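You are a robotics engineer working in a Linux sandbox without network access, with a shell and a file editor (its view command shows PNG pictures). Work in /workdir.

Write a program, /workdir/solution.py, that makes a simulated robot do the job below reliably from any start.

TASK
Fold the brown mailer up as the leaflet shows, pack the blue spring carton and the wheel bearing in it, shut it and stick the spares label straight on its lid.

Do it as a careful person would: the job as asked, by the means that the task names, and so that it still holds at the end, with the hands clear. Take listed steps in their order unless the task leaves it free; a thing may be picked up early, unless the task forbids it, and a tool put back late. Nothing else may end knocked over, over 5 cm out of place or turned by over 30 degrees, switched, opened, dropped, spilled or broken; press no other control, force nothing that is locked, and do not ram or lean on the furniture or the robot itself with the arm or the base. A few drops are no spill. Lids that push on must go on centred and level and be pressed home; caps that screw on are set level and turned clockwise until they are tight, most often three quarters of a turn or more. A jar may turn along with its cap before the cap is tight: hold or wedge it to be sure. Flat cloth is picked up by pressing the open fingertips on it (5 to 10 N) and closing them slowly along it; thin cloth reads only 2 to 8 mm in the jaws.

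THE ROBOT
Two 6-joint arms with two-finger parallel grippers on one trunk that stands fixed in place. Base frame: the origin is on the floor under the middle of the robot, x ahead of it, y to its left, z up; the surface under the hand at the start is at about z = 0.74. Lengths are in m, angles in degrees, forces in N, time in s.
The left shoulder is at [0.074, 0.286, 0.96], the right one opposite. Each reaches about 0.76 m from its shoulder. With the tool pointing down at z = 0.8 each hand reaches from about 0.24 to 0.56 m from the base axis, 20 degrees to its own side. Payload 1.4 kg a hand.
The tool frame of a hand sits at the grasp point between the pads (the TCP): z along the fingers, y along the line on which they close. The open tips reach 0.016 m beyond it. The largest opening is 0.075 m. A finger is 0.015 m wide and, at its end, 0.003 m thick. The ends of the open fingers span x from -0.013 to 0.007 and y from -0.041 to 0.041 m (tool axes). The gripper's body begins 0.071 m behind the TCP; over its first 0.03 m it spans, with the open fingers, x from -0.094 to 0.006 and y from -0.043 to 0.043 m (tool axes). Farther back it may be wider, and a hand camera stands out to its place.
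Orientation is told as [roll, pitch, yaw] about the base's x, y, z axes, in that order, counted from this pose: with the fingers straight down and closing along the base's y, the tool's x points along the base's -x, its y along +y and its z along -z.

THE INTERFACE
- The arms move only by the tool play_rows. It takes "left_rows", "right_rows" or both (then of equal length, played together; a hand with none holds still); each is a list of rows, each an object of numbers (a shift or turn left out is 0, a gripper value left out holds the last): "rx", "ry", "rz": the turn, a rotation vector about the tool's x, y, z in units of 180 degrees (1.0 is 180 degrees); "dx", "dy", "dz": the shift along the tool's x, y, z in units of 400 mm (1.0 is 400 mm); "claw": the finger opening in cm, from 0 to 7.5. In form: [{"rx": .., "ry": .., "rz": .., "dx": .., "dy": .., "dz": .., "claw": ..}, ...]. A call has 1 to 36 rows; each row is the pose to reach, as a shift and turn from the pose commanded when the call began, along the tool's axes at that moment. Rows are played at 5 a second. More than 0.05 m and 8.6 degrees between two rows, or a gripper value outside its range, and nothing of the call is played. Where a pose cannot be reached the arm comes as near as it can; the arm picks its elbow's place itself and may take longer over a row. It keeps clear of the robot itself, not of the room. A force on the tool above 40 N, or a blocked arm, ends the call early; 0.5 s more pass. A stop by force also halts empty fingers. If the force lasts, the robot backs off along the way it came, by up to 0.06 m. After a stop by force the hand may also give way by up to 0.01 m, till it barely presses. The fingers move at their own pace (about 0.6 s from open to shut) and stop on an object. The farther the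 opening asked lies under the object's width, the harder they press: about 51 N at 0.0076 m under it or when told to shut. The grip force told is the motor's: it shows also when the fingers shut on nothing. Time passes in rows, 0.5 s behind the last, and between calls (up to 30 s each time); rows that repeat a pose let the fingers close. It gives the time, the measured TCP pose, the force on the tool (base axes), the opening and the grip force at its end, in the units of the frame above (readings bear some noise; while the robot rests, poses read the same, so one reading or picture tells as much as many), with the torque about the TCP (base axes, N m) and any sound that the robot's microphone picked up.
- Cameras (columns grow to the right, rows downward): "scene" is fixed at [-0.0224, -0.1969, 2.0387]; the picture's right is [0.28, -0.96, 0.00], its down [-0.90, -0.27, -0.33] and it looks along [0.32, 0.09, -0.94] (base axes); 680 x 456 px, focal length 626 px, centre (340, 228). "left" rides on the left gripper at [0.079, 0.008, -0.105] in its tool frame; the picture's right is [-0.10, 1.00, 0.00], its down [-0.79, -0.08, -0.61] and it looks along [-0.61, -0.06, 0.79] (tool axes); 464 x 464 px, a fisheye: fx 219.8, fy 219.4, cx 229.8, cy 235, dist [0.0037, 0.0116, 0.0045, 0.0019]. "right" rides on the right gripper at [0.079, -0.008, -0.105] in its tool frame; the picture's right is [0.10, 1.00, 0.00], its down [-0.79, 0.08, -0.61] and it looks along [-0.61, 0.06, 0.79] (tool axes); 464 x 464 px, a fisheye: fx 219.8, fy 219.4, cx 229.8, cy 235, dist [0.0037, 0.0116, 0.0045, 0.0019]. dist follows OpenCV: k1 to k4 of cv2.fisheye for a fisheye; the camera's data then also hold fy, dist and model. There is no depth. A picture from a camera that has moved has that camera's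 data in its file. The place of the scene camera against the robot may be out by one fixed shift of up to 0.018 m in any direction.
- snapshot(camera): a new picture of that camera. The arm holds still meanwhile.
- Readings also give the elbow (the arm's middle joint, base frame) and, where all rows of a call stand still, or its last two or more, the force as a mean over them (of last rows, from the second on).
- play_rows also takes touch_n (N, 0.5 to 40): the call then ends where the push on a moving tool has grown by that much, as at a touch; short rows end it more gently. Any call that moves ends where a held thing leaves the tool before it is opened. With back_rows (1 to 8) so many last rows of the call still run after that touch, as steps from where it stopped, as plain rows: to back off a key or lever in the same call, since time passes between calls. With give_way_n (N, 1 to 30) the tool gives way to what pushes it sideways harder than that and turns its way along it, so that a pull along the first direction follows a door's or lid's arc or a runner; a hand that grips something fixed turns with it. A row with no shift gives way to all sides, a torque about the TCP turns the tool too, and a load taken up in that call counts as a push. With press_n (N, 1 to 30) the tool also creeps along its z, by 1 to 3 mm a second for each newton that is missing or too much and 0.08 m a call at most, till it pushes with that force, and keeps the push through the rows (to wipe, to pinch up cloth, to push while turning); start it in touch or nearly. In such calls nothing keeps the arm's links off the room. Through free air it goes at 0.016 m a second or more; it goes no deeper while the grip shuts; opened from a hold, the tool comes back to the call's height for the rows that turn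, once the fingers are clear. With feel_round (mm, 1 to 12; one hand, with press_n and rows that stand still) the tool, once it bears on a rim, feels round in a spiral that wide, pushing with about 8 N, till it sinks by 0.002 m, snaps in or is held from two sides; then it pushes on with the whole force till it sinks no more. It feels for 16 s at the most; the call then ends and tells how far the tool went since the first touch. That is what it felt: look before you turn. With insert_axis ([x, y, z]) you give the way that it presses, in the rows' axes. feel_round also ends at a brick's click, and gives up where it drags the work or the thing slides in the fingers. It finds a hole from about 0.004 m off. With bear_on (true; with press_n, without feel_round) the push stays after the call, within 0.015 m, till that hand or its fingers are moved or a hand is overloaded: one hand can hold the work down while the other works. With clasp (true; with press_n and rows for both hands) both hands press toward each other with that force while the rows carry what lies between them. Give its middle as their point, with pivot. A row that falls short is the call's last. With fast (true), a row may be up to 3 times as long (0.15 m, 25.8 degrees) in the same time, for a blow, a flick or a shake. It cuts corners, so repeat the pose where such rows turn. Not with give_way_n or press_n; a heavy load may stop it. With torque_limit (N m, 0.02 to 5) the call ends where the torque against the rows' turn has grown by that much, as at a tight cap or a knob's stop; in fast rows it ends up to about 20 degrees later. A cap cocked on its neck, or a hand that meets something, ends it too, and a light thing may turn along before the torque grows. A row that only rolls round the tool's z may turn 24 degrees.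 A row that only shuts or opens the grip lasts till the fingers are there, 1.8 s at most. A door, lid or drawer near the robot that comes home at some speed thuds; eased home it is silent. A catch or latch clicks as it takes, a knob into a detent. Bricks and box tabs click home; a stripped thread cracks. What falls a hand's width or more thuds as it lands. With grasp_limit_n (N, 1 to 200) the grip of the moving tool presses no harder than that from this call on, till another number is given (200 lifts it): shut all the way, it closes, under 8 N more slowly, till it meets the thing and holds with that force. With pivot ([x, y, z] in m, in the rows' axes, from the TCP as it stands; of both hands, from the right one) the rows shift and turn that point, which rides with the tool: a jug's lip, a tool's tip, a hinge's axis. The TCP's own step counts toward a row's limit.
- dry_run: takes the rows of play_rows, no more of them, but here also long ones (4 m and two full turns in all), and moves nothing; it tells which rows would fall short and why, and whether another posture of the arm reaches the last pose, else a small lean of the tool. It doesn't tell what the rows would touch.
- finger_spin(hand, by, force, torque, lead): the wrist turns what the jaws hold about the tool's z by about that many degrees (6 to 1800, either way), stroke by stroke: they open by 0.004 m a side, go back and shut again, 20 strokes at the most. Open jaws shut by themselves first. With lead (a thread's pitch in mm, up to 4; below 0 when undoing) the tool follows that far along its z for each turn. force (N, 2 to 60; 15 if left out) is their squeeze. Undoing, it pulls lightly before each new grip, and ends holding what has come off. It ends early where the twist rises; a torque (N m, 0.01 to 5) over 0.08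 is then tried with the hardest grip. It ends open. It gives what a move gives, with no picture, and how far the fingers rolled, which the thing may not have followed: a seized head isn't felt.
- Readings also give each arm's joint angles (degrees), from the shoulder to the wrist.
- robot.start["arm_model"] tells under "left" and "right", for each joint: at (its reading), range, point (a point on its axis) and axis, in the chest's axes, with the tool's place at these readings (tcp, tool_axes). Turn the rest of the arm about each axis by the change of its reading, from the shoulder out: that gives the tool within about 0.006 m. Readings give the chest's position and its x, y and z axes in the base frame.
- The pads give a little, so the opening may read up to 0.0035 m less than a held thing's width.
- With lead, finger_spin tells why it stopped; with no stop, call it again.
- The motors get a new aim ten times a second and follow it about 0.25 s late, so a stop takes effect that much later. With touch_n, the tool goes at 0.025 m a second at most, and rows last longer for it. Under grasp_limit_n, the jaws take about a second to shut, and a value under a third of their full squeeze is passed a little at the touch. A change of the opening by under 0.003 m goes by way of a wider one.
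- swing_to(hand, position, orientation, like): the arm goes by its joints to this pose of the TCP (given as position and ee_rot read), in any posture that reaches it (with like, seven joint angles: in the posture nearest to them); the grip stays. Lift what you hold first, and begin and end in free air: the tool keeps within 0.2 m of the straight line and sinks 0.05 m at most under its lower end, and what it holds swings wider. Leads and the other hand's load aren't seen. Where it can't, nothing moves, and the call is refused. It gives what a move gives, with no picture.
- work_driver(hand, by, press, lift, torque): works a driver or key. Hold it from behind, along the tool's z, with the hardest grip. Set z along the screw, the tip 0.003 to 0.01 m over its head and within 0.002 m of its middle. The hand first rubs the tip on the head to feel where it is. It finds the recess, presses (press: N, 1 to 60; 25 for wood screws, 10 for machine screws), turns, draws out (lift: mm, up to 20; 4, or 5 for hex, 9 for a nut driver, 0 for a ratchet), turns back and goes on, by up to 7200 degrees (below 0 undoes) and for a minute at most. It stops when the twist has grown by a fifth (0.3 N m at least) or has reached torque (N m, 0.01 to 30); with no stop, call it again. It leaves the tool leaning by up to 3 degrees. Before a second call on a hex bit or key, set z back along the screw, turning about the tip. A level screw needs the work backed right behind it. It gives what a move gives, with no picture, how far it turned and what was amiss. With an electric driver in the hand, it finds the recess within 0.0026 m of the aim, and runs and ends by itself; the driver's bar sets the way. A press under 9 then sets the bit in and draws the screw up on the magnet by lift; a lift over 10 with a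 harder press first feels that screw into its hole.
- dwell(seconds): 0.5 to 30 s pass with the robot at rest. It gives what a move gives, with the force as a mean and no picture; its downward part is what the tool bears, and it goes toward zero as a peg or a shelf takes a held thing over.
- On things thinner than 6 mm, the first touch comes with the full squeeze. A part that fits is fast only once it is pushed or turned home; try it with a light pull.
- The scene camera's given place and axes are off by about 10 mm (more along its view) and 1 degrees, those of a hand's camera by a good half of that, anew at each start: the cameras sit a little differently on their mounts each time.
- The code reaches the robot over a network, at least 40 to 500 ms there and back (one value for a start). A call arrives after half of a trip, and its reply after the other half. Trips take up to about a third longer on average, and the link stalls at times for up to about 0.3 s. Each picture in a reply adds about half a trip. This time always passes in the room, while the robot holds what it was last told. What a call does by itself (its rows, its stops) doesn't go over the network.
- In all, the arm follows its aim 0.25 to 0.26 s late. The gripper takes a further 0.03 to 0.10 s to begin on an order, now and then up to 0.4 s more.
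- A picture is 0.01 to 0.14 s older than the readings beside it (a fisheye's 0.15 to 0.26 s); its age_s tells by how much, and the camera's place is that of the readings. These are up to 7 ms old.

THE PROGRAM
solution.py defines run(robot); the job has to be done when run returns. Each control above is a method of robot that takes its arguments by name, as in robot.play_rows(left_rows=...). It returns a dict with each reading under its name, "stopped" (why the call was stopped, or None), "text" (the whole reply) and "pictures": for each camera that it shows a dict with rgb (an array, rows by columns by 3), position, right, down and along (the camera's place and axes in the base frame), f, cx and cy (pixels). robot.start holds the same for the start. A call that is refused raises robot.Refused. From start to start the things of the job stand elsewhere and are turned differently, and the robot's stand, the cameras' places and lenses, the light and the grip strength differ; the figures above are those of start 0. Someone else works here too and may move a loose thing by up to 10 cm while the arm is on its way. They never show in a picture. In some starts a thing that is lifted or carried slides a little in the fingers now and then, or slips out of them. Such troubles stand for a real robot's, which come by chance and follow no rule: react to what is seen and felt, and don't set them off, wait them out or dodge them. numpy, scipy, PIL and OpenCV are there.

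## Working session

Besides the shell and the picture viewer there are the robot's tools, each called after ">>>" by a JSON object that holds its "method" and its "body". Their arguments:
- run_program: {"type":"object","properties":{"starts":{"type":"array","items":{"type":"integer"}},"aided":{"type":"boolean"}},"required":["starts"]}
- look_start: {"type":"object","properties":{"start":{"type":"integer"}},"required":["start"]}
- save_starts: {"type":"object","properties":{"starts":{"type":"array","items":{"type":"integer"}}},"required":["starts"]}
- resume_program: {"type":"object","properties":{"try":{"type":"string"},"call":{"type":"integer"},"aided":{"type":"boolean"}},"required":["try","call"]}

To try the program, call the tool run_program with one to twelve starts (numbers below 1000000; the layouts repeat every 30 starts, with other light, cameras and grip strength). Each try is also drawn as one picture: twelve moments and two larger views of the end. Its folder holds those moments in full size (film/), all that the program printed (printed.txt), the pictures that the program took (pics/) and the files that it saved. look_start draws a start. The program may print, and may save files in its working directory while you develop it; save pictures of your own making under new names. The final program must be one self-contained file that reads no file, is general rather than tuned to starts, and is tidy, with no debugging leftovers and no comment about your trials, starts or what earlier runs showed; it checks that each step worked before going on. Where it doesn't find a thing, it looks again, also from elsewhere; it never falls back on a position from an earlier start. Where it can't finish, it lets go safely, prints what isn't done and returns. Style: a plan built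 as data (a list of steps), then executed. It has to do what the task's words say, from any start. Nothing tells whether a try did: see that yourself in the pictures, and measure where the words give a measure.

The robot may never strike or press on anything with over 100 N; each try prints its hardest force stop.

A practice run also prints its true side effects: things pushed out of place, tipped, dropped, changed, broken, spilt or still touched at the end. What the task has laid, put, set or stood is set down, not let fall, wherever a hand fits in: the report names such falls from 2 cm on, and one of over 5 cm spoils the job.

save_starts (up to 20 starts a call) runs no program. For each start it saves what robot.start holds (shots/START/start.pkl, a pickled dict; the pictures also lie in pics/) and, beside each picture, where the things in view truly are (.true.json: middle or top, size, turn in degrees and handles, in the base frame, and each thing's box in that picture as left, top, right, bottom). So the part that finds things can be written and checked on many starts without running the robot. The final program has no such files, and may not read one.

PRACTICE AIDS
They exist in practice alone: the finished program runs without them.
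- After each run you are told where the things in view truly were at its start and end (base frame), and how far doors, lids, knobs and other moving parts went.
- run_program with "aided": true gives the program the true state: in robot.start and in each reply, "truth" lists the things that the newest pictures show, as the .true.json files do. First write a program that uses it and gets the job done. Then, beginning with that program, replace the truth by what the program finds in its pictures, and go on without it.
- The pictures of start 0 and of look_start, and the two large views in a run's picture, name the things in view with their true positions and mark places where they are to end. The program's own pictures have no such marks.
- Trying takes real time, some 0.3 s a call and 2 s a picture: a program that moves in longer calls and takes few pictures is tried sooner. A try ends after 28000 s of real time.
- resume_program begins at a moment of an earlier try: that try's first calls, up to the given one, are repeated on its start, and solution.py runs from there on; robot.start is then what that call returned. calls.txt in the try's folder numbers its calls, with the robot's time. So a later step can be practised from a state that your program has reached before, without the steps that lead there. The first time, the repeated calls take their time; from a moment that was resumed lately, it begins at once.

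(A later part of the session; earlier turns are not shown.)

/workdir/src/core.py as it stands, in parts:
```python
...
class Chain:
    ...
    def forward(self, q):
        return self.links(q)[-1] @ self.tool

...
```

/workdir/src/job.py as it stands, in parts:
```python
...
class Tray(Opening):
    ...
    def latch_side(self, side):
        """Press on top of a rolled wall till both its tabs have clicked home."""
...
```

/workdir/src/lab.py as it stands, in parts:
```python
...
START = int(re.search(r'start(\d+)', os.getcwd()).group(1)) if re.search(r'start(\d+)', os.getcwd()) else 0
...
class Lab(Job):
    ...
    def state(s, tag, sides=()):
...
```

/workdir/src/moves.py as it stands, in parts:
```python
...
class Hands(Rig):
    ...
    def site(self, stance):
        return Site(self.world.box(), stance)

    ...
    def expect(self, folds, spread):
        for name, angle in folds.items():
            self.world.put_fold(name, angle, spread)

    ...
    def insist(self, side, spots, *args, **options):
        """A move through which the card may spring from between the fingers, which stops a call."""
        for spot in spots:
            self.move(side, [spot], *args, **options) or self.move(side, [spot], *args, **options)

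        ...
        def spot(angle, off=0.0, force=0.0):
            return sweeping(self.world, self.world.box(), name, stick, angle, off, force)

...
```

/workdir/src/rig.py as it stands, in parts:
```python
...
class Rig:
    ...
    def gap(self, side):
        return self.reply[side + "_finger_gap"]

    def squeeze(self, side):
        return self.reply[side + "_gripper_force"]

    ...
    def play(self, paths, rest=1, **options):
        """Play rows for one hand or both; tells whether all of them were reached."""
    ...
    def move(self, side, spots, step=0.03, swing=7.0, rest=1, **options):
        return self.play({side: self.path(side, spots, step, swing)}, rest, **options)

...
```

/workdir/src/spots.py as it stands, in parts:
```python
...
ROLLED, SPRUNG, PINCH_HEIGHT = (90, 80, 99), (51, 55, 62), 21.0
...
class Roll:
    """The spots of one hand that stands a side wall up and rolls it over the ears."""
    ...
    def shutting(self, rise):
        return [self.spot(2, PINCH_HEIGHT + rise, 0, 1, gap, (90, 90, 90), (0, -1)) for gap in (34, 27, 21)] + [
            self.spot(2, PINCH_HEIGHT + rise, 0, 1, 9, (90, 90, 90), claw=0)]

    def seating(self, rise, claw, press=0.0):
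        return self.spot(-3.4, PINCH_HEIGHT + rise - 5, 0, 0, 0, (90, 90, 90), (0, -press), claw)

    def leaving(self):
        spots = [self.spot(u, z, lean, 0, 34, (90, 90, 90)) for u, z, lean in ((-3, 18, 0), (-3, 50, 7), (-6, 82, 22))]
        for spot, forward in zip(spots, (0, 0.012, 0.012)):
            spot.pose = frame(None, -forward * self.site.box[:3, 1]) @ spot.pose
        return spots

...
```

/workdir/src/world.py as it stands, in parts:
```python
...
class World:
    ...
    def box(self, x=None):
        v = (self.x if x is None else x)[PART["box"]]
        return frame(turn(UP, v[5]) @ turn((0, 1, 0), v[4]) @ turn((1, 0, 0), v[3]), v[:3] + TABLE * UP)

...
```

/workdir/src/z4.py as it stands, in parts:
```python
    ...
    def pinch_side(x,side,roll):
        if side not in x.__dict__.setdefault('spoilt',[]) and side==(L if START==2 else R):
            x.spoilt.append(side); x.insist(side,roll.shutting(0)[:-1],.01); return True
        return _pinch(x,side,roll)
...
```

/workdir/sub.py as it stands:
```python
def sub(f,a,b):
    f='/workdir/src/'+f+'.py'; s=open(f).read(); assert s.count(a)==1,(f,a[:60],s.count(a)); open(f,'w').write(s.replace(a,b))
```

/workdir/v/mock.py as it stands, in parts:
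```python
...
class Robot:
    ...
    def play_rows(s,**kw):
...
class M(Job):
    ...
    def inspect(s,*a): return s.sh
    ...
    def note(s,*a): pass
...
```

```bash
cd /workdir && cat mk.sh; cat src/z4.py; cat > solution.py <<'E'
def run(robot):
    def go(tag, rows, **kw):
        r = robot.play_rows(right_rows=rows, **kw)
        out.append('%s:%.1f/%.0f' % (tag, r['right_finger_gap'] * 1000, r['right_gripper_force']))
    out = []
    go('shut45', [{'claw': 0}] * 10, grasp_limit_n=45)
    go('lim6', [{'claw': 0}] * 8, grasp_limit_n=6)
    go('again', [{'claw': 0}] * 8, grasp_limit_n=6)
    go('lim20', [{'claw': 0}] * 8, grasp_limit_n=20)
    go('lim45', [{'claw': 0}] * 8, grasp_limit_n=45)
    go('lim20', [{'claw': 0}] * 8, grasp_limit_n=20)
    go('lim10', [{'claw': 0}] * 8, grasp_limit_n=10)
    go('lim45', [{'claw': 0}] * 8, grasp_limit_n=45)
    go('noclaw6', [{'dz': 0.002}] * 8, grasp_limit_n=6)
    go('open', [{'claw': 2}] * 6)
    go('shut6', [{'claw': 0}] * 12)
    go('lim45', [{'claw': 0}] * 8, grasp_limit_n=45)
    go('lim6mv', [{'claw': 0, 'dz': 0.005 * k} for k in range(8)], grasp_limit_n=6)
    print(' '.join(out))
E
```

```text
MODS="core tips mailer world sight find clear rig spots push moves opening job close plan lab"
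cd /workdir; for m in $MODS "$@"; do cat src/$m.py; done > solution.py; python -m py_compile solution.py
if START in (2,4):
    _pinch=Job.pinch_side
    def pinch_side(x,side,roll):
        if side not in x.__dict__.setdefault('spoilt',[]) and side==(L if START==2 else R):
            x.spoilt.append(side); x.insist(side,roll.shutting(0)[:-1],.01); return True
        return _pinch(x,side,roll)
    Lab.pinch_side=pinch_side
if START in (6,14):
    _lay=Job.lay_label; _laying=Tab.laying
    def lay_label(x):
        Tab.laying=lambda t,lean:_laying(Tab(t.frame@inverse(Tab(frame(),t.stance).frame)@frame(turn(UP,-4),(0,-.011,0)),t.stance),lean)
        try: _lay(x)
        finally: Tab.laying=_laying
    Lab.lay_label=lay_label
# the plan holds Job's own functions: point it at the overrides
for stage in PLAN:
    for k,st in enumerate(stage): stage[k]=st._replace(action=(getattr(Lab,st.action[0].__name__),*st.action[1:]))
```

>>> {"method": "run_program", "body": {"starts": [0,2,6], "aided": true}}

```text
start 0: the program ran to its end; ended at 36 s after 13 calls; force stops 0; side effects: none; picture: runs/045_start0/film.png
truly, at the start (base frame, m): brown mailer middle [0.322, -0.147, 0.741], turned -98.0 degrees; blue spring carton middle [0.367, 0.288, 0.749], turned 104.0 degrees; brown mailer inside top [0.326, -0.148, 0.743], turned -98.0 degrees; wheel bearing middle [0.511, 0.111, 0.748], turned -177.0 degrees; spares label middle [0.431, -0.405, 0.815], turned -70.0 degrees; brown mailer right back ear middle [0.391, -0.272, 0.741], turned to 0.0 degrees (shut 90.0, open 0.0); brown mailer right outer wall middle [0.306, -0.269, 0.741], turned to -0.0 degrees (shut 90.0, open 0.0); brown mailer right wall top middle [0.301, -0.301, 0.741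], turned to 0.0 degrees (shut 90.0, open 0.0); brown mailer back wall middle [0.407, -0.158, 0.741], turned to -0.0 degrees (shut 90.0, open 0.0); brown mailer right inner wall middle [0.297, -0.334, 0.741], turned to 0.0 degrees (shut 90.0, open 0.0); brown mailer left inner wall middle [0.347, 0.04, 0.741], turned to 0.0 degrees (shut 90.0, open 0.0); brown mailer left front ear middle [0.253, -0.022, 0.741], turned to -0.0 degrees (shut 90.0, open 0.0); brown mailer left wall top middle [0.342, 0.008, 0.741], turned to 0.0 degrees (shut 90.0, open 0.0); brown mailer right lid wing middle [0.478, -0.272, 0.741], turned to 0.0 degrees (shut 90.0, open 0.0); brown mailer right front ear middle [0.223, -0.25, 0.741], turned to -0.0 degrees (shut 90.0, open 0.0); brown mailer left outer wall middle [0.338, -0.025, 0.741], turned to -0.0 degrees (shut 90.0, open 0.0)
truly, at the end (base frame, m): brown mailer middle [0.322, -0.147, 0.741], turned -98.0 degrees; blue spring carton middle [0.367, 0.288, 0.749], turned 104.0 degrees; brown mailer inside top [0.326, -0.148, 0.743], turned -98.0 degrees; wheel bearing middle [0.511, 0.111, 0.748], turned -177.0 degrees; spares label middle [0.431, -0.405, 0.815], turned -70.0 degrees; brown mailer right back ear middle [0.391, -0.272, 0.741], turned to 0.0 degrees (shut 90.0, open 0.0); brown mailer right outer wall middle [0.306, -0.269, 0.741], turned to -0.0 degrees (shut 90.0, open 0.0); brown mailer right wall top middle [0.301, -0.301, 0.741], turned to 0.0 degrees (shut 90.0, open 0.0); brown mailer back wall middle [0.407, -0.158, 0.741], turned to -0.0 degrees (shut 90.0, open 0.0); brown mailer right inner wall middle [0.297, -0.334, 0.741], turned to 0.0 degrees (shut 90.0, open 0.0); brown mailer right lid wing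 middle [0.478, -0.272, 0.741], turned to 0.0 degrees (shut 90.0, open 0.0); brown mailer right front ear middle [0.223, -0.25, 0.741], turned to -0.0 degrees (shut 90.0, open 0.0); brown mailer left inner wall middle [0.347, 0.04, 0.741], turned to 0.0 degrees (shut 90.0, open 0.0); brown mailer left front ear middle [0.253, -0.022, 0.741], turned to -0.0 degrees (shut 90.0, open 0.0); brown mailer left wall top middle [0.342, 0.008, 0.741], turned to 0.0 degrees (shut 90.0, open 0.0); brown mailer lid middle [0.491, -0.169, 0.741], turned to -0.0 degrees (shut 90.0, open 0.0)
truly, parts that move: brown mailer right back ear turns from 90 (shut) to 0 (open) degrees: 0 at the start, 0 to 0 on the way, 0 at the end; brown mailer right outer wall turns from 90 (shut) to 0 (open) degrees: -0 at the start, -0 to -0 on the way, -0 at the end; brown mailer right wall top turns from 90 (shut) to 0 (open) degrees: 0 at the start, 0 to 0 on the way, 0 at the end; brown mailer back wall turns from 90 (shut) to 0 (open) degrees: -0 at the start, -0 to -0 on the way, -0 at the end; brown mailer right inner wall turns from 90 (shut) to 0 (open) degrees: 0 at the start, 0 to 0 on the way, 0 at the end; brown mailer left inner wall turns from 90 (shut) to 0 (open) degrees: 0 at the start, 0 to 0 on the way, 0 at the end; brown mailer left front ear turns from 90 (shut) to 0 (open) degrees: -0 at the start, -0 to -0 on the way, -0 at the end; brown mailer left wall top turns from 90 (shut) to 0 (open) degrees: 0 at the start, 0 to 0 on the way, 0 at the end
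shut45:0.0/31 lim6:0.0/31 again:0.0/32 lim20:0.0/31 lim45:0.0/31 lim20:0.0/32 lim10:0.0/32 lim45:0.0/31 noclaw6:0.0/31 open:19.9/0 shut6:0.0/12 lim45:0.0/13 lim6mv:0.0/12

start 2: the program ran to its end; ended at 33 s after 13 calls; force stops 0; side effects: none; picture: runs/045_start2/film.png
truly, at the start (base frame, m): brown mailer middle [0.482, -0.135, 0.741], turned -109.0 degrees; blue spring carton middle [0.406, 0.163, 0.749], turned -151.0 degrees; brown mailer inside top [0.486, -0.136, 0.743], turned -109.0 degrees; wheel bearing middle [0.571, 0.121, 0.748], turned -164.0 degrees; spares label middle [0.584, -0.396, 0.815], turned -110.0 degrees; brown mailer right front ear middle [0.365, -0.216, 0.741], turned to -0.0 degrees (shut 90.0, open 0.0); brown mailer right wall top middle [0.432, -0.282, 0.741], turned to 0.0 degrees (shut 90.0, open 0.0); brown mailer right outer wall middle [0.442, -0.251, 0.741], turned to -0.0 degrees (shut 90.0, open 0.0); brown mailer right inner wall middle [0.421, -0.313, 0.741], turned to 0.0 degrees (shut 90.0, open 0.0); brown mailer front wall middle [0.401, -0.107, 0.741], turned to 0.0 degrees (shut 90.0, open 0.0); brown mailer right back ear middle [0.525, -0.271, 0.741], turned to 0.0 degrees (shut 90.0, open 0.0); brown mailer back wall middle [0.564, -0.163, 0.741], turned to -0.0 degrees (shut 90.0, open 0.0); brown mailer left front ear middle [0.44, 0.001, 0.741], turned to -0.0 degrees (shut 90.0, open 0.0); brown mailer right lid wing middle [0.611, -0.288, 0.741], turned to 0.0 degrees (shut 90.0, open 0.0); brown mailer left outer wall middle [0.522, -0.018, 0.741], turned to -0.0 degrees (shut 90.0, open 0.0); label feeder middle [0.62, -0.409, 0.777], turned -110.0 degrees
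truly, at the end (base frame, m): brown mailer middle [0.482, -0.135, 0.741], turned -109.0 degrees; blue spring carton middle [0.406, 0.163, 0.749], turned -151.0 degrees; brown mailer inside top [0.486, -0.136, 0.743], turned -109.0 degrees; wheel bearing middle [0.571, 0.121, 0.748], turned -164.0 degrees; spares label middle [0.584, -0.396, 0.815], turned -110.0 degrees; brown mailer right front ear middle [0.365, -0.216, 0.741], turned to -0.0 degrees (shut 90.0, open 0.0); brown mailer right wall top middle [0.432, -0.282, 0.741], turned to 0.0 degrees (shut 90.0, open 0.0); brown mailer right outer wall middle [0.442, -0.251, 0.741], turned to -0.0 degrees (shut 90.0, open 0.0); brown mailer right inner wall middle [0.421, -0.313, 0.741], turned to 0.0 degrees (shut 90.0, open 0.0); brown mailer front wall middle [0.401, -0.107, 0.741], turned to 0.0 degrees (shut 90.0, open 0.0); brown mailer right back ear middle [0.525, -0.271, 0.741], turned to 0.0 degrees (shut 90.0, open 0.0); brown mailer back wall middle [0.564, -0.163, 0.741], turned to -0.0 degrees (shut 90.0, open 0.0); brown mailer left front ear middle [0.44, 0.001, 0.741], turned to -0.0 degrees (shut 90.0, open 0.0); brown mailer right lid wing middle [0.611, -0.288, 0.741], turned to 0.0 degrees (shut 90.0, open 0.0); brown mailer left outer wall middle [0.522, -0.018, 0.741], turned to -0.0 degrees (shut 90.0, open 0.0); label feeder middle [0.62, -0.409, 0.777], turned -110.0 degrees
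truly, parts that move: brown mailer right front ear turns from 90 (shut) to 0 (open) degrees: -0 at the start, -0 to -0 on the way, -0 at the end; brown mailer right wall top turns from 90 (shut) to 0 (open) degrees: 0 at the start, 0 to 0 on the way, 0 at the end; brown mailer right outer wall turns from 90 (shut) to 0 (open) degrees: -0 at the start, -0 to -0 on the way, -0 at the end; brown mailer right inner wall turns from 90 (shut) to 0 (open) degrees: 0 at the start, 0 to 0 on the way, 0 at the end; brown mailer front wall turns from 90 (shut) to 0 (open) degrees: 0 at the start, 0 to 0 on the way, 0 at the end; brown mailer right back ear turns from 90 (shut) to 0 (open) degrees: 0 at the start, 0 to 0 on the way, 0 at the end; brown mailer back wall turns from 90 (shut) to 0 (open) degrees: -0 at the start, -0 to -0 on the way, -0 at the end; brown mailer left front ear turns from 90 (shut) to 0 (open) degrees: -0 at the start, -0 to -0 on the way, -0 at the end
shut45:0.4/33 lim6:0.4/33 again:0.4/34 lim20:0.4/34 lim45:0.4/34 lim20:0.4/33 lim10:0.4/33 lim45:0.4/33 noclaw6:0.4/34 open:20.0/0 shut6:0.2/12 lim45:0.2/12 lim6mv:0.2/11

start 6: the program ran to its end; ended at 33 s after 13 calls; force stops 0; side effects: none; picture: runs/045_start6/film.png
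truly, at the start (base frame, m): brown mailer middle [0.339, 0.018, 0.741], turned -71.0 degrees; blue spring carton middle [0.558, 0.348, 0.749], turned -138.0 degrees; brown mailer inside top [0.343, 0.019, 0.743], turned -71.0 degrees; wheel bearing middle [0.311, 0.313, 0.748], turned -58.0 degrees; spares label middle [0.387, -0.388, 0.815], turned -65.0 degrees; brown mailer right front ear middle [0.295, -0.118, 0.741], turned to -0.0 degrees (shut 90.0, open 0.0); brown mailer left inner wall middle [0.279, 0.196, 0.741], turned to 0.0 degrees (shut 90.0, open 0.0); brown mailer right outer wall middle [0.378, -0.099, 0.741], turned to -0.0 degrees (shut 90.0, open 0.0); brown mailer left wall top middle [0.289, 0.166, 0.741], turned to 0.0 degrees (shut 90.0, open 0.0); brown mailer right wall top middle [0.389, -0.13, 0.741], turned to 0.0 degrees (shut 90.0, open 0.0); brown mailer left back ear middle [0.383, 0.154, 0.741], turned to 0.0 degrees (shut 90.0, open 0.0); brown mailer left outer wall middle [0.3, 0.134, 0.741], turned to -0.0 degrees (shut 90.0, open 0.0); brown mailer right inner wall middle [0.399, -0.161, 0.741], turned to 0.0 degrees (shut 90.0, open 0.0); brown mailer front wall middle [0.258, -0.01, 0.741], turned to 0.0 degrees (shut 90.0, open 0.0); brown mailer left lid wing middle [0.468, 0.171, 0.741], turned to 0.0 degrees (shut 90.0, open 0.0); brown mailer right back ear middle [0.456, -0.064, 0.741], turned to 0.0 degrees (shut 90.0, open 0.0)
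truly, at the end (base frame, m): brown mailer middle [0.339, 0.018, 0.741], turned -71.0 degrees; blue spring carton middle [0.558, 0.348, 0.749], turned -138.0 degrees; brown mailer inside top [0.343, 0.019, 0.743], turned -71.0 degrees; wheel bearing middle [0.311, 0.313, 0.748], turned -58.0 degrees; spares label middle [0.387, -0.388, 0.815], turned -65.0 degrees; brown mailer right front ear middle [0.295, -0.118, 0.741], turned to -0.0 degrees (shut 90.0, open 0.0); brown mailer right outer wall middle [0.378, -0.099, 0.741], turned to -0.0 degrees (shut 90.0, open 0.0); brown mailer right wall top middle [0.389, -0.13, 0.741], turned to 0.0 degrees (shut 90.0, open 0.0); brown mailer left inner wall middle [0.279, 0.196, 0.741], turned to 0.0 degrees (shut 90.0, open 0.0); brown mailer right inner wall middle [0.399, -0.161, 0.741], turned to 0.0 degrees (shut 90.0, open 0.0); brown mailer left wall top middle [0.289, 0.166, 0.741], turned to 0.0 degrees (shut 90.0, open 0.0); brown mailer left back ear middle [0.383, 0.154, 0.741], turned to 0.0 degrees (shut 90.0, open 0.0); brown mailer left outer wall middle [0.3, 0.134, 0.741], turned to -0.0 degrees (shut 90.0, open 0.0); brown mailer front wall middle [0.258, -0.01, 0.741], turned to 0.0 degrees (shut 90.0, open 0.0); brown mailer right back ear middle [0.456, -0.064, 0.741], turned to 0.0 degrees (shut 90.0, open 0.0); brown mailer left lid wing middle [0.468, 0.171, 0.741], turned to 0.0 degrees (shut 90.0, open 0.0)
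truly, parts that move: brown mailer right front ear turns from 90 (shut) to 0 (open) degrees: -0 at the start, -0 to -0 on the way, -0 at the end; brown mailer left inner wall turns from 90 (shut) to 0 (open) degrees: 0 at the start, 0 to 0 on the way, 0 at the end; brown mailer right outer wall turns from 90 (shut) to 0 (open) degrees: -0 at the start, -0 to -0 on the way, -0 at the end; brown mailer left wall top turns from 90 (shut) to 0 (open) degrees: 0 at the start, 0 to 0 on the way, 0 at the end; brown mailer right wall top turns from 90 (shut) to 0 (open) degrees: 0 at the start, 0 to 0 on the way, 0 at the end; brown mailer left back ear turns from 90 (shut) to 0 (open) degrees: 0 at the start, 0 to 0 on the way, 0 at the end; brown mailer left outer wall turns from 90 (shut) to 0 (open) degrees: -0 at the start, -0 to -0 on the way, -0 at the end; brown mailer right inner wall turns from 90 (shut) to 0 (open) degrees: 0 at the start, 0 to 0 on the way, 0 at the end
shut45:0.0/33 lim6:0.0/33 again:0.0/34 lim20:0.0/33 lim45:0.0/33 lim20:0.0/34 lim10:0.0/34 lim45:0.0/34 noclaw6:0.0/34 open:20.1/0 shut6:0.0/33 lim45:0.0/33 lim6mv:0.0/33
```

```bash
cd /workdir && cat > src/z5.py <<'E'
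AT={2:('044_start2',227),6:('044_start6',226),14:('044_start14',240)}
RESUME=lambda s:AT[s]
def job(x):
    side=R; roll=Roll(x.world.box(),side)
    def stay(claw,n=6,**kw):
        P=x.world.chains[side].forward(x.aim[side]); x.play({side:[(P,claw/1000)]},n,tag='claw%.1f'%claw,**kw)
    x.move(side,[roll.spot(2,22,0,1,9,(90,90,90),claw=2.5)],.01,rest=8,grasp_limit_n=200); x.state('sq',[R])
    for c in (8,2.5,7,2.5,9,2.5,6,9.5,2.5,10.5,2.5): stay(c)
E
sh mk.sh z5; cat src/moves.py
```

```text
# ------------------------------------------------------------- working the card

SURPRISE = 45.0


class Fail(Exception):
    """A step can't be done."""


def need(thing, trouble):
    if thing is None:
        raise Fail(trouble)
    return thing


class Hands(Rig):
    """The moves that the steps of the job are made of."""

    def choose(self, options, judge, enough=0.025, least=0.002):
        """The first option with room enough, else the one with the most; None if none has any."""
        best, most = None, (least, "none")
        for option in options:
            room = judge(option, most[0])
            if room[0] > most[0]:
                best, most = option, room
            if room[0] >= enough:
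                break
        self.chosen = most
        return best

    @staticmethod
    def worst(least, *tests):
        """The least room of several tests, taken in turn till one falls below least."""
        out = (1.0, "")
        for test in tests:
            out = min(out, test())
            if out[0] < least:
                break
        return out

    @contextmanager
    def without(self, *names):
        """Leave these things out of account for a while."""
        things = self.things
        self.things = {name: thing for name, thing in things.items() if name not in names}
        try:
            yield
        finally:
            self.things = things

    def balls_at(self, side, spot, gap=0.003):
        return self.balls(side, self.world.readings_for(side, spot.pose), spot.claw or gap, self.command(side, spot))

    def fits(self, boxes, folds=None):
        """The least distance of the mailer, at these places, from the other things."""
        rims = np.vstack([BLANK.rim(self.world.supposing(box, folds or {}))[::2] for box in boxes])
        return min([(trunk_distance(rims).min(), "trunk")] + [(b.distance(rims).min(), b.name) for b in self.things.values()])

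    def on_table(self, points):
        """How far points lie inside the table's near and left edges."""
        return ((points - self.things["wall"].pose[:3, 3])[..., :2] * (1, -1)).min(-1)

    def pick_up_way(self, box, name, sides, enough=0.025, least=0.002):
        """The stance in which a hand can pick up a flat flap, if there is one."""
        def judge(stance, least):
            spots = Site(box, stance).pick_up_path()
            tip = Site(box, stance).spot(LENGTH[name] + 6, 0).pose[:3, 3]
            return min(self.margin(stance.side, spots, None, least), (2 * self.on_table(tip), "table's edge"))

        alongs = (35, -35, 60, -60) if name == "front wall" else (0,)
        return self.choose(self.stances(name, (-15, -25, -5), alongs, sides), judge, enough, least)

    def site(self, stance):
        return Site(self.world.box(), stance)

    def stances(self, name, pitches, alongs=(0,), sides=SIDES):
        return [Stance(s, name, f, p, a) for p, a, s, f in product(pitches, alongs, sides, (1, -1))]

    def look(self, camera):
        """Take a picture and fit the mailer and the arm to it."""
        shot = self.shoot(camera)
        self.fit(shot)
        return shot

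    def fit(self, shot):
        world = self.world
        fit = follow_edges(world, shot)
        if fit.share < 0.8 or fit.surprise > SURPRISE:
            fits = [fit, follow_edges(world.loosened(0.002, 1, 5), shot)]
            if not self.holder:
                x = world.moved(locate(shot, mailer_looks(world), world.box(), 0.13, 40, 2).pose)
                fits += [follow_edges(w, shot, x, 10) for w in (world, world.loosened(0.05, 15, 2))]
            fit = max(fits, key=lambda f: (f.count > 25) * f.share - f.surprise / SURPRISE / 10)
        shot.fit, shot.found = fit, fit.count > 25 and fit.share > 0.6
        if shot.found:
            world.absorb(fit.x, fit.cov)
            shot.pose = world.camera(shot)
        return shot.found

    def inspect(self, camera, *names):
        """Look at the mailer, and take these panels to stand at other angles where that suits the picture clearly better."""
        shot = self.look(camera)
        evidence = shot.evidence("card")

        def gain(shape):
            change = (silhouette(shot, self.world.supposing(None, shape)) - outline) * evidence
            return change.sum() - 0.5 * np.abs(change).sum()

        for name in names:
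            outline = silhouette(shot, self.world.panels())
            best = max((s for s in shapes(name) if any(abs(s[n] - self.world.fold(n)) > 10 for n in s)), key=gain)
            if gain(best) > (25 if camera == "scene" else 150):
                self.expect(best, 8)
                self.fit(shot)
        return shot

    def expect(self, folds, spread):
        for name, angle in folds.items():
            self.world.put_fold(name, angle, spread)

    def go(self, side, spot, rest=2):
        """Travel to a spot; a hand that doesn't get away is first drawn back, then lifted."""
        for up, back in ((0, 0), (10, 40), (60, 0)):
            if up:
                self.move(side, [self.shifted(side, up, back)], 0.02)
            if self.travel(side, spot, rest):
                return
        raise Fail(f"the {side} hand can't get to its place")

    def arrive(self, side, place, thing=None):
        """Go to a spot that is given against the mailer or another thing, and see from there that it hasn't moved."""
        spot = place()
        self.go(side, spot)
        if thing is None:
            self.find_mailer(side)
        elif not self.see(thing, self.look(side)):
            raise Fail(f"the {thing} isn't where it was")
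        if np.greater(apart(place().pose, spot.pose), (0.028, 15)).any() or apart(self.tool(side), spot.pose)[0] > 0.045:
            raise Fail(f"the {thing or 'mailer'} has moved")

    def park(self, side):
        if apart(self.tool(side), parking(side))[0] > 0.05:
            self.go(side, Spot(parking(side)), 0)

    def shifted(self, side, up=0.0, back=0.0, claw=None):
        """The hand's present pose, raised and drawn back along its fingers (mm)."""
        tool = self.tool(side)
        return Spot(frame(None, (up * UP - back * tool[:3, 2]) / 1000) @ tool, claw=None if claw is None else claw / 1000)

    def insist(self, side, spots, *args, **options):
        """A move through which the card may spring from between the fingers, which stops a call."""
        for spot in spots:
            self.move(side, [spot], *args, **options) or self.move(side, [spot], *args, **options)

    def holds_card(self, side):
        return 0.001 < self.gap(side) < 0.005

    def holds_wall(self, side):
        return 0.005 < self.gap(side) < 0.012

    def prise(self, stance, first, last):
        """Pinch a flat flap's edge against a finger pressed on its crease, and tilt it up a little; tells whether the edge was caught."""
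        side, caught = stance.side, False
        self.arrive(side, lambda: self.site(stance).prising(14, first, 74, claw=74))
        site = self.site(stance)
        if self.move(side, [site.prising(0, first, 74), site.prising(0, first, 74, 21)], 0.006, 2.5):
            self.move(side, [site.prising(0, first, 70, 21, 0)], rest=4, grasp_limit_n=16)
            for angle in (8, last):
                if self.gap(side) > 0.04 and self.squeeze(side) > 3:
                    caught = angle == last
                    self.move(side, [site.prising(0, angle, self.gap(side) * 1000, 22.5 - 0.19 * angle)], 0.012, 5, 0)
        self.move(side, [self.shifted(side, 3, 0, 74), self.shifted(side, 3, 12), self.shifted(side, 10, 30)], 0.015, 4)
        self.world.loosen_box(0.004, 1.5)
        self.expect({stance.name: max(5.0 * caught, self.world.fold(stance.name))}, 4)
        return caught

    def scoop(self, stance):
        """Slide the lower finger under a prised flap's edge, shut, and turn the flap up."""
        side = stance.side
        self.arrive(side, lambda: self.site(stance).scooping(-14, 14))
        self.move(side, [self.site(stance).scooping(-8, 4.5)], 0.004, 2.5)
        self.look(side)
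        site, radius = self.site(stance), LENGTH[stance.name] - 11
        self.move(side, [site.scooping(8, 4, 1), site.scooping(14, 4.5, 1)], 0.004, 2.5)
        self.move(side, [site.spot(radius * 0.83, radius * 0.6, SCOOP_LEAN, claw=0)], rest=4, grasp_limit_n=200)
        if self.holds_card(side):
            self.move(side, [site.on(a, radius, 4) for a in steps(LOWEST, 72, 10)], 0.015)
            self.expect({stance.name: 30}, 8)
        self.move(side, [site.on(42, radius, 1), site.on(42, radius, claw=36), site.on(42, 75)], 0.015)
        self.world.loosen_box(0.008, 2.5)

    def grasp(self, stance):
        """Take a raised flap deep between the fingers."""
        side = stance.side
        self.arrive(side, lambda: self.site(stance).on(max(LOWEST, self.world.fold(stance.name)), 74, claw=SCOOP_GAP, folds={}))
        site, angle = self.site(stance), max(LOWEST, self.world.fold(stance.name))
        self.move(side, [site.on(angle, 70, folds={}), site.on(angle, folds={})], 0.012)
        self.move(side, [site.on(angle, claw=0)], rest=4, grasp_limit_n=200)
        if not self.holds_card(side):
            raise Fail(f"the {side} hand missed the {stance.name}")
        self.holder, self.held_box = stance, site.box
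        return site, angle

    def bend(self, site, first, last, press=4.0):
        return self.move(site.stance.side, [site.on(a, press=press) for a in steps(first, last, 10)], 0.015, rest=2)

    def release(self, site, angle):
        self.move(site.stance.side, [site.on(angle, DEEP + 2, claw=36), site.on(angle, 76)], 0.012)
        self.holder = None

    def handle_now(self, stance, lowest, back=0.0, claw=None):
        """The spot that takes the tuck flap where it stands on the lid, the fingers being turned up at least so far."""
        wall, lid, flap = map(self.world.fold, ("back wall", "lid", "tuck flap"))
        return handle(self.world.box(), stance, wall, lag=max(flap, lowest - wall - lid), lid=lid, back=back, claw=claw, flap=flap)

    def seize(self, stance, lowest):
        """Take the tuck flap on the lifted lid."""
        side = stance.side
        self.arrive(side, lambda: self.handle_now(stance, lowest, 55, 50))
        self.move(side, [self.handle_now(stance, lowest, 45), self.handle_now(stance, lowest)], 0.012)
        self.move(side, [self.handle_now(stance, lowest, claw=0)], rest=4, grasp_limit_n=200)
        if not self.holds_card(side):
            raise Fail(f"the {side} hand missed the tuck flap")
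        self.holder, self.held_box = stance, self.world.box()

    def take_handle(self, stance):
        """Take the tuck flap and hold the back wall upright by it."""
        self.seize(stance, 105)
        first = self.handle_now(stance, 105)
        first.force = -5 * UP
        self.move(stance.side, [first], rest=1)
        self.world.loosen_box(0.006, 1.5)

    def take_wall(self, stance):
        """Take the mailer by a finished side wall."""
        side = stance.side
        self.arrive(side, lambda: astride(self.world.box(), stance, 58, claw=40))
        box = self.world.box()
        self.move(side, [astride(box, stance, 50), astride(box, stance)], 0.012)
        self.move(side, [astride(box, stance, claw=0)], rest=7, grasp_limit_n=20)
        if not self.holds_wall(side):
            raise Fail(f"the {side} hand missed the side wall")
        self.holder, self.held_box = stance, box
        self.world.loosen_box(0.002, 1)

    def hold(self, stance):
        """See to it that the mailer is held down by this hand and panel."""
        if self.holder and self.holder[:2] != stance[:2]:
            self.let_go()
        if not self.holder:
            self.park(other(stance.side))
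            {"tuck flap": self.take_handle, "front wall": self.grasp}.get(stance.name, self.take_wall)(stance)
            self.steady()

    def steady(self):
        """Press the held mailer down, see where it has come to lie, and bring its wall upright there."""
        self.hold_down()
        self.look("scene")
        slid = carry(inverse(self.held_box), self.world.box()[:3, 3])[1]
        if abs(slid) > 0.002 and self.holder.name == "tuck flap":
            self.held_box = self.held_box @ frame(None, (0, slid, 0))
            self.hold_down()

    def hold_down(self, press=6.0, wall=UPRIGHT):
        self.move(self.holder.side, [holding(self.held_box, self.holder, press, wall)], 0.012, 5, 2)
        if self.holder.name == "tuck flap":
            self.expect({"back wall": wall - 3, "lid": 3, "tuck flap": self.holder.lag}, 3)
        if press:
            self.check_hold()

    def check_hold(self):
        if self.gap(self.holder.side) < 0.001:
            raise Fail("the mailer has slipped from the fingers")

    def let_go(self):
        side, stance = self.holder.side, self.holder
        self.hold_down(0)
        if stance.name == "front wall":
            self.release(Site(self.held_box, stance), UPRIGHT)
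        elif stance.name != "tuck flap":
            self.move(side, [astride(self.held_box, stance, 2, claw=36), astride(self.held_box, stance, 58)], 0.012)
        else:
            self.move(side, [handle(self.held_box, stance, claw=56, back=3), handle(self.held_box, stance, back=55)], 0.012)
            self.expect({"back wall": 84, "lid": 2}, 4)
            self.expect({"tuck flap": stance.lag - 7}, 8)
        self.holder = None
        self.world.loosen_box(0.002, 1)

    def back_off(self, side):
        """Open a hand that holds the mailer, draw it out of whatever it is in, and park it."""
        if apart(self.tool(side), parking(side))[0] > 0.05:
            if self.gap(side) > 0.001 and self.squeeze(side) > 2:
                self.insist(side, [self.shifted(side), self.shifted(side, claw=min(self.gap(side) * 1000 + 25, 74))], 0.012, rest=3)
            self.insist(side, [self.shifted(side, 8, 45)], 0.015, grasp_limit_n=200)
            self.park(side)

    def shift_box(self, goal):
        """The holding hand slides the mailer to another place."""
        motion = goal @ inverse(self.world.box())
        if np.greater(apart(goal, self.world.box()), (0.008, 3)).any():
            start, self.held_box = self.held_box, motion @ self.held_box
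            way = [raised(blend(start, self.held_box, s), 2) for s in np.linspace(0, 1, 5)]
            self.move(self.holder.side, [holding(b, self.holder) for b in way + [self.held_box]], 0.015, 5)
            self.world.put_box(*goal[:2, 3], heading(goal), 0.007, 3)
            self.steady()

    def sweep_path(self, box, name, stick, last, folds=None):
        return [sweeping(self.world, box, name, stick, a, 26 * (a == 0), folds=folds) for a in steps(0, last, 42)]

    def sweep(self, side, name, stick, last, push, nudges=0):
        """Push an ear or a wing round with the shut fingers, far enough for it to stay square."""
        def spot(angle, off=0.0, force=0.0):
            return sweeping(self.world, self.world.box(), name, stick, angle, off, force)

        self.arrive(side, lambda: spot(self.world.fold(name), 26))
        first = self.world.fold(name)
        self.move(side, [spot(first, 16), spot(first, 2)], 0.012)
        self.move(side, [spot(a, 0, push) for a in steps(first, 120, 12)], 0.012, 5, 0)
        self.move(side, [spot(a, 0, push) for a in steps(120, last, 12)[1:]], 0.012, 5, 0 if nudges else 12)
        self.trace(side, [spot(last, 0, push)] * nudges)
        self.move(side, [spot(a) for a in steps(last, 80, 14)] + [spot(80, 8)], 0.02, rest=0)
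        self.move(side, [self.shifted(side, 30, 25)], 0.02)
        self.expect({name: settled(last)}, 5)
        self.world.loosen_box(0.003, 1.5)
        self.inspect(side, name)
```

>>> {"method": "resume_program", "body": {"try": "044_start2", "call": 227, "aided": true}}

```text
start 2: the program ran to its end; ended at 566 s after 13 calls; force stops 0; side effects: sp box flap is still touched; sp box right side is still touched; sp box right inner is still touched; picture: runs/046_start2/film.png
truly, at the start (base frame, m): brown mailer middle [0.482, -0.135, 0.741], turned -109.0 degrees; blue spring carton middle [0.406, 0.163, 0.749], turned -151.0 degrees; brown mailer inside top [0.486, -0.136, 0.743], turned -109.0 degrees; wheel bearing middle [0.571, 0.121, 0.748], turned -164.0 degrees; spares label middle [0.584, -0.396, 0.815], turned -110.0 degrees; brown mailer right front ear middle [0.365, -0.216, 0.741], turned to -0.0 degrees (shut 90.0, open 0.0); brown mailer right wall top middle [0.432, -0.282, 0.741], turned to 0.0 degrees (shut 90.0, open 0.0); brown mailer right outer wall middle [0.442, -0.251, 0.741], turned to -0.0 degrees (shut 90.0, open 0.0); brown mailer right inner wall middle [0.421, -0.313, 0.741], turned to 0.0 degrees (shut 90.0, open 0.0); brown mailer front wall middle [0.401, -0.107, 0.741], turned to 0.0 degrees (shut 90.0, open 0.0); brown mailer right back ear middle [0.525, -0.271, 0.741], turned to 0.0 degrees (shut 90.0, open 0.0); brown mailer back wall middle [0.564, -0.163, 0.741], turned to -0.0 degrees (shut 90.0, open 0.0); brown mailer left front ear middle [0.44, 0.001, 0.741], turned to -0.0 degrees (shut 90.0, open 0.0); brown mailer right lid wing middle [0.611, -0.288, 0.741], turned to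 0.0 degrees (shut 90.0, open 0.0); brown mailer left outer wall middle [0.522, -0.018, 0.741], turned to -0.0 degrees (shut 90.0, open 0.0); label feeder middle [0.62, -0.409, 0.777], turned -110.0 degrees
truly, at the end (base frame, m): brown mailer middle [0.441, 0.157, 0.741], turned -91.0 degrees; blue spring carton middle [0.379, 0.526, 0.749], turned -142.0 degrees; brown mailer inside top [0.445, 0.157, 0.743], turned -91.0 degrees; wheel bearing middle [0.52, 0.525, 0.748], turned -122.0 degrees; spares label middle [0.584, -0.396, 0.815], turned -110.0 degrees; brown mailer right inner wall middle [0.44, 0.07, 0.774], turned to 111.3 degrees (shut 90.0, open 0.0); brown mailer right outer wall middle [0.44, 0.064, 0.771], turned to 90.0 degrees (shut 90.0, open 0.0); brown mailer right wall top middle [0.44, 0.067, 0.802], turned to 68.7 degrees (shut 90.0, open 0.0); brown mailer right front ear middle [0.406, 0.067, 0.772], turned to 89.6 degrees (shut 90.0, open 0.0); brown mailer right back ear middle [0.474, 0.067, 0.771], turned to 89.6 degrees (shut 90.0, open 0.0); brown mailer tuck flap middle [0.478, 0.157, 0.928], turned to 43.4 degrees (shut 90.0, open 0.0); brown mailer right lid wing middle [0.498, 0.053, 0.856], turned to 0.3 degrees (shut 90.0, open 0.0); brown mailer lid middle [0.499, 0.156, 0.855], turned to 6.4 degrees (shut 90.0, open 0.0); brown mailer left lid wing middle [0.5, 0.26, 0.856], turned to 0.4 degrees (shut 90.0, open 0.0); brown mailer front wall middle [0.383, 0.158, 0.771], turned to 85.6 degrees (shut 90.0, open 0.0); brown mailer back wall middle [0.5, 0.156, 0.771], turned to 86.4 degrees (shut 90.0, open 0.0)
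truly, parts that move: brown mailer right front ear turns from 90 (shut) to 0 (open) degrees: -0 at the start, -17.5 to 157.2 on the way, 89.6 at the end; brown mailer right wall top turns from 90 (shut) to 0 (open) degrees: 0 at the start, 0 to 98.8 on the way, 68.7 at the end; brown mailer right outer wall turns from 90 (shut) to 0 (open) degrees: -0 at the start, -0.1 to 90.6 on the way, 90 at the end; brown mailer right inner wall turns from 90 (shut) to 0 (open) degrees: 0 at the start, 0 to 111.3 on the way, 111.3 at the end; brown mailer front wall turns from 90 (shut) to 0 (open) degrees: 0 at the start, 0 to 144.2 on the way, 85.6 at the end; brown mailer right back ear turns from 90 (shut) to 0 (open) degrees: 0 at the start, -1.3 to 172 on the way, 89.6 at the end; brown mailer back wall turns from 90 (shut) to 0 (open) degrees: -0 at the start, -0.1 to 138.3 on the way, 86.4 at the end; brown mailer left front ear turns from 90 (shut) to 0 (open) degrees: -0 at the start, -17.5 to -0 on the way, -6.2 at the end
```

```bash
cd /workdir; cat runs/046_start2/notes.txt
```

```text
228 job R[89 3 24]g9/23F[-2 1 0] fw=86 bw=87 l=6 tf=44 lfe=-5 lbe=-2 rfe=90 rbe=90 row=90 rwt=70 riw=110 box 442 157 -91
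228 sq R[89 3 24]g9/23F[-2 1 0]
229 claw8.0 R[89 3 24]g9/23F[-1 1 0]
230 claw2.5 R[89 3 24]g9/23F[-1 1 0]
231 claw7.0 R[89 3 24]g9/22F[-1 1 0]
232 claw2.5 R[89 3 24]g9/22F[-1 1 0]
233 claw9.0 R[89 2 23]g13/0F[0 0 0] riw=107
234 claw2.5 R[89 2 24]g9/44F[0 0 0] riw=111
235 claw6.0 R[89 2 23]g9/44F[0 0 0]
236 claw9.5 R[89 2 23]g10/6F[1 0 0] riw=108
237 claw2.5 R[89 2 23]g8/47F[0 0 0] riw=111
238 claw10.5 R[88 1 24]g12/7F[0 0 1] riw=106
239 claw2.5 R[90 2 24]g8/43F[-1 0 1] riw=111
240 look s 51 0.75 0 dbox -15 -1 0.2 row-68 rwt-69 riw-111
240 end
240 label true [534. 152. 13.] -19.1
```

```bash
cd /workdir && cat > e4.py <<'E'
from sub import sub
sub('job','''        self.insist(side, [roll.seating(rise, 1000 * self.gap(side) - 1, 5)], 0.003, rest=4, grasp_limit_n=6)
        self.insist(side, [roll.seating(rise, 17)], 0.01, rest=4)
''','''        width = 1000 * self.gap(side)
        self.insist(side, [roll.seating(rise, width + 4), roll.seating(rise, width - 0.3)], rest=4, grasp_limit_n=200)
        self.insist(side, [roll.seating(rise - 5, None, 5)], 0.003, rest=3)
        self.insist(side, [roll.seating(rise - 3, 17)], 0.01, rest=4)
''')
sub('spots','''return self.spot(-3.4, PINCH_HEIGHT + rise - 5, 0, 0, 0, (90, 90, 90), (0, -press), claw)''','''return self.site.spot(-3.4, PINCH_HEIGHT + rise, push=(0, -press), claw=claw, folds=dict(zip(self.names, ROLLED)), touch=self.names)''')
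E
python e4.py; cat > src/z5.py <<'E'
AT={2:('044_start2',224),6:('044_start6',223),14:('044_start14',237)}
AT[2]=('044_start2',227)
RESUME=lambda s:AT[s]
def job(x):
    side=R; roll=Roll(x.world.box(),side)
    if START==2: x.insist(side,[roll.shutting(0)[0]])
    x.pinch_side(side,roll)
    x.insist(side, roll.leaving(), 0.015, rest=0, grasp_limit_n=200)
    x.expect(dict(zip(roll.names, (*ROLLED, 90, 90))), 2)
    x.inspect(side, roll.names[0])
    x.latch_side(side)
E
sh mk.sh z5
```

```text
(no output)
```

>>> {"method": "resume_program", "body": {"try": "044_start2", "call": 227, "aided": true}}

```text
start 2: the program ran to its end; ended at 571 s after 19 calls; force stops 0; side effects: sp box flap is still touched; picture: runs/047_start2/film.png
truly, at the start (base frame, m): brown mailer middle [0.482, -0.135, 0.741], turned -109.0 degrees; blue spring carton middle [0.406, 0.163, 0.749], turned -151.0 degrees; brown mailer inside top [0.486, -0.136, 0.743], turned -109.0 degrees; wheel bearing middle [0.571, 0.121, 0.748], turned -164.0 degrees; spares label middle [0.584, -0.396, 0.815], turned -110.0 degrees; brown mailer right front ear middle [0.365, -0.216, 0.741], turned to -0.0 degrees (shut 90.0, open 0.0); brown mailer right wall top middle [0.432, -0.282, 0.741], turned to 0.0 degrees (shut 90.0, open 0.0); brown mailer right outer wall middle [0.442, -0.251, 0.741], turned to -0.0 degrees (shut 90.0, open 0.0); brown mailer right inner wall middle [0.421, -0.313, 0.741], turned to 0.0 degrees (shut 90.0, open 0.0); brown mailer front wall middle [0.401, -0.107, 0.741], turned to 0.0 degrees (shut 90.0, open 0.0); brown mailer right back ear middle [0.525, -0.271, 0.741], turned to 0.0 degrees (shut 90.0, open 0.0); brown mailer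 back wall middle [0.564, -0.163, 0.741], turned to -0.0 degrees (shut 90.0, open 0.0); brown mailer left front ear middle [0.44, 0.001, 0.741], turned to -0.0 degrees (shut 90.0, open 0.0); brown mailer right lid wing middle [0.611, -0.288, 0.741], turned to 0.0 degrees (shut 90.0, open 0.0); brown mailer left outer wall middle [0.522, -0.018, 0.741], turned to -0.0 degrees (shut 90.0, open 0.0); label feeder middle [0.62, -0.409, 0.777], turned -110.0 degrees
truly, at the end (base frame, m): brown mailer middle [0.442, 0.157, 0.741], turned -91.0 degrees; blue spring carton middle [0.379, 0.526, 0.749], turned -142.0 degrees; brown mailer inside top [0.446, 0.157, 0.743], turned -91.0 degrees; wheel bearing middle [0.52, 0.525, 0.748], turned -122.0 degrees; spares label middle [0.584, -0.396, 0.815], turned -110.0 degrees; brown mailer right wall top middle [0.441, 0.067, 0.802], turned to 69.8 degrees (shut 90.0, open 0.0); brown mailer tuck flap middle [0.478, 0.157, 0.928], turned to 43.7 degrees (shut 90.0, open 0.0); brown mailer right inner wall middle [0.441, 0.071, 0.774], turned to 107.9 degrees (shut 90.0, open 0.0); brown mailer right lid wing middle [0.497, 0.053, 0.856], turned to 0.3 degrees (shut 90.0, open 0.0); brown mailer right outer wall middle [0.441, 0.064, 0.771], turned to 89.8 degrees (shut 90.0, open 0.0); brown mailer right front ear middle [0.407, 0.067, 0.771], turned to 89.5 degrees (shut 90.0, open 0.0); brown mailer lid middle [0.499, 0.156, 0.855], turned to 4.9 degrees (shut 90.0, open 0.0); brown mailer left lid wing middle [0.5, 0.26, 0.856], turned to 0.4 degrees (shut 90.0, open 0.0); brown mailer front wall middle [0.383, 0.158, 0.771], turned to 85.9 degrees (shut 90.0, open 0.0); brown mailer back wall middle [0.5, 0.156, 0.771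], turned to 87.4 degrees (shut 90.0, open 0.0); brown mailer left back ear middle [0.501, 0.271, 0.77], turned to -1.2 degrees (shut 90.0, open 0.0)
truly, parts that move: brown mailer right front ear turns from 90 (shut) to 0 (open) degrees: -0 at the start, -0 to 89.6 on the way, 89.5 at the end; brown mailer right wall top turns from 90 (shut) to 0 (open) degrees: 0 at the start, 0 to 97.4 on the way, 69.8 at the end; brown mailer right outer wall turns from 90 (shut) to 0 (open) degrees: -0 at the start, -0 to 90 on the way, 89.8 at the end; brown mailer right inner wall turns from 90 (shut) to 0 (open) degrees: 0 at the start, 0 to 111.2 on the way, 107.9 at the end; brown mailer front wall turns from 90 (shut) to 0 (open) degrees: 0 at the start, 0 to 86.1 on the way, 85.9 at the end; brown mailer right back ear turns from 90 (shut) to 0 (open) degrees: 0 at the start, 0 to 0 on the way, 0 at the end; brown mailer back wall turns from 90 (shut) to 0 (open) degrees: -0 at the start, -0 to 87.9 on the way, 87.4 at the end; brown mailer left front ear turns from 90 (shut) to 0 (open) degrees: -0 at the start, -0 to -0 on the way, -0 at the end
```

```bash
cd /workdir; cat runs/047_start2/notes.txt
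```

```text
228 job R[78 2 24]g34/0F[2 -1 0] fw=86 bw=88 l=4 tf=44 lfe=-5 rfe=89 rbe=90 row=88 rwt=94 riw=53 box 442 157 -91
229 pinch_s R[78 2 24]g34/1F[1 -1 3]
230 pinch_s R[81 3 21]g28/1F[0 0 1] rwt=97 riw=59
231 pinch_s R[83 3 22]g22/11F[-1 1 2] rwt=93 riw=68
232 pinch_s R[89 3 23]g9/41F[0 0 1] row=90 rwt=69 riw=111
233 pinch_s R[88 2 23]g13/0F[0 0 0] riw=107
234 pinch_s R[89 2 23]g9/23F[-1 1 1] rwt=70 riw=110
235 pinch_s R[89 1 21]g9/24F[1 -2 7]
236 pinch_s R[91 -1 19]g17/0F[1 -1 0]
237 job R[91 -1 19]g34/0F[1 -1 0]
238 job R[93 -14 48]g34/0F[-3 1 0]
239 job R[88 -12 80]g34/0F[-3 3 -1]
240 look r 115 0.97 1 [0 -1 0] dbox -15 -1 -0.0 rwt+10 riw-10
241 latch_s R[71 0 75]g0/44F[1 -1 1]
242 latch_s R[75 -5 56]g0/45F[1 -1 9]
244 latch_s R[75 -5 54]g0/44F[-1 0 10] riw=108
245 latch_s R[72 -2 88]g0/45F[0 0 -1]
245 FAIL no click was heard
246 look s 68 0.94 1 dbox -15 -1 0.2 rwt+10 riw-9
246 end
246 label true [534. 150. 13.] -19.2
```

```bash
cd /workdir && cat > src/z5.py <<'E'
AT={2:('044_start2',227),6:('044_start6',226),14:('044_start14',240)}
RESUME=lambda s:AT[s]
def job(x):
    side=R; roll=Roll(x.world.box(),side)
    def stay(claw,n=6,**kw):
        P=x.world.chains[side].forward(x.aim[side]); t=x.reply['t']; x.play({side:[(P,claw/1000)]},n,tag='claw%.1f'%claw,**kw); x.note('  ',kw,'%.1f %.1f dt %.1f'%(x.gap(side)*1000,x.squeeze(side),x.reply['t']-t))
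    x.move(side,[roll.spot(2,22,0,1,9,(90,90,90),claw=0)],.01,rest=8,grasp_limit_n=45); x.state('sq',[R])
    for lim in (6,4,9):
        stay(13.5,3); stay(0,9,grasp_limit_n=lim)
    for c in (9,9.5,10):
        stay(14,3,grasp_limit_n=200); stay(c,5)
    stay(14,3); stay(0,9,grasp_limit_n=6)
    x.insist(side, [roll.seating(- 5, None, 5)], 0.003, rest=3)
    x.insist(side, [roll.seating(- 3, 17)], 0.01, rest=4)
E
sh mk.sh z5
```

```text
(no output)
```

>>> {"method": "resume_program", "body": {"try": "044_start2", "call": 227, "aided": true}}

```text
start 2: the program ran to its end; ended at 569 s after 19 calls; force stops 0; side effects: sp box flap is still touched; picture: runs/048_start2/film.png
truly, at the start (base frame, m): brown mailer middle [0.482, -0.135, 0.741], turned -109.0 degrees; blue spring carton middle [0.406, 0.163, 0.749], turned -151.0 degrees; brown mailer inside top [0.486, -0.136, 0.743], turned -109.0 degrees; wheel bearing middle [0.571, 0.121, 0.748], turned -164.0 degrees; spares label middle [0.584, -0.396, 0.815], turned -110.0 degrees; brown mailer right front ear middle [0.365, -0.216, 0.741], turned to -0.0 degrees (shut 90.0, open 0.0); brown mailer right wall top middle [0.432, -0.282, 0.741], turned to 0.0 degrees (shut 90.0, open 0.0); brown mailer right outer wall middle [0.442, -0.251, 0.741], turned to -0.0 degrees (shut 90.0, open 0.0); brown mailer right inner wall middle [0.421, -0.313, 0.741], turned to 0.0 degrees (shut 90.0, open 0.0); brown mailer front wall middle [0.401, -0.107, 0.741], turned to 0.0 degrees (shut 90.0, open 0.0); brown mailer right back ear middle [0.525, -0.271, 0.741], turned to 0.0 degrees (shut 90.0, open 0.0); brown mailer back wall middle [0.564, -0.163, 0.741], turned to -0.0 degrees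 (shut 90.0, open 0.0); brown mailer left front ear middle [0.44, 0.001, 0.741], turned to -0.0 degrees (shut 90.0, open 0.0); brown mailer right lid wing middle [0.611, -0.288, 0.741], turned to 0.0 degrees (shut 90.0, open 0.0); brown mailer left outer wall middle [0.522, -0.018, 0.741], turned to -0.0 degrees (shut 90.0, open 0.0); label feeder middle [0.62, -0.409, 0.777], turned -110.0 degrees
truly, at the end (base frame, m): brown mailer middle [0.442, 0.156, 0.741], turned -91.0 degrees; blue spring carton middle [0.379, 0.526, 0.749], turned -142.0 degrees; brown mailer inside top [0.446, 0.156, 0.743], turned -91.0 degrees; wheel bearing middle [0.52, 0.525, 0.748], turned -122.0 degrees; spares label middle [0.584, -0.396, 0.815], turned -110.0 degrees; brown mailer right inner wall middle [0.441, 0.071, 0.774], turned to 106.7 degrees (shut 90.0, open 0.0); brown mailer right outer wall middle [0.44, 0.063, 0.771], turned to 89.7 degrees (shut 90.0, open 0.0); brown mailer right wall top middle [0.441, 0.066, 0.802], turned to 69.7 degrees (shut 90.0, open 0.0); brown mailer right front ear middle [0.407, 0.067, 0.771], turned to 89.5 degrees (shut 90.0, open 0.0); brown mailer tuck flap middle [0.478, 0.156, 0.928], turned to 43.9 degrees (shut 90.0, open 0.0); brown mailer right lid wing middle [0.498, 0.052, 0.856], turned to 0.3 degrees (shut 90.0, open 0.0); brown mailer lid middle [0.499, 0.156, 0.855], turned to 5.5 degrees (shut 90.0, open 0.0); brown mailer front wall middle [0.383, 0.157, 0.771], turned to 85.9 degrees (shut 90.0, open 0.0); brown mailer left lid wing middle [0.5, 0.259, 0.856], turned to 0.4 degrees (shut 90.0, open 0.0); brown mailer back wall middle [0.5, 0.156, 0.771], turned to 86.9 degrees (shut 90.0, open 0.0); brown mailer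 left back ear middle [0.502, 0.271, 0.77], turned to -1.2 degrees (shut 90.0, open 0.0)
truly, parts that move: brown mailer right front ear turns from 90 (shut) to 0 (open) degrees: -0 at the start, -0 to 89.6 on the way, 89.5 at the end; brown mailer right wall top turns from 90 (shut) to 0 (open) degrees: 0 at the start, 0 to 93.2 on the way, 69.7 at the end; brown mailer right outer wall turns from 90 (shut) to 0 (open) degrees: -0 at the start, -0 to 90 on the way, 89.7 at the end; brown mailer right inner wall turns from 90 (shut) to 0 (open) degrees: 0 at the start, 0 to 110.3 on the way, 106.7 at the end; brown mailer front wall turns from 90 (shut) to 0 (open) degrees: 0 at the start, 0 to 86.1 on the way, 85.9 at the end; brown mailer right back ear turns from 90 (shut) to 0 (open) degrees: 0 at the start, 0 to 0 on the way, 0 at the end; brown mailer back wall turns from 90 (shut) to 0 (open) degrees: -0 at the start, -0 to 87.9 on the way, 86.9 at the end; brown mailer left front ear turns from 90 (shut) to 0 (open) degrees: -0 at the start, -0 to -0 on the way, -0 at the end
```

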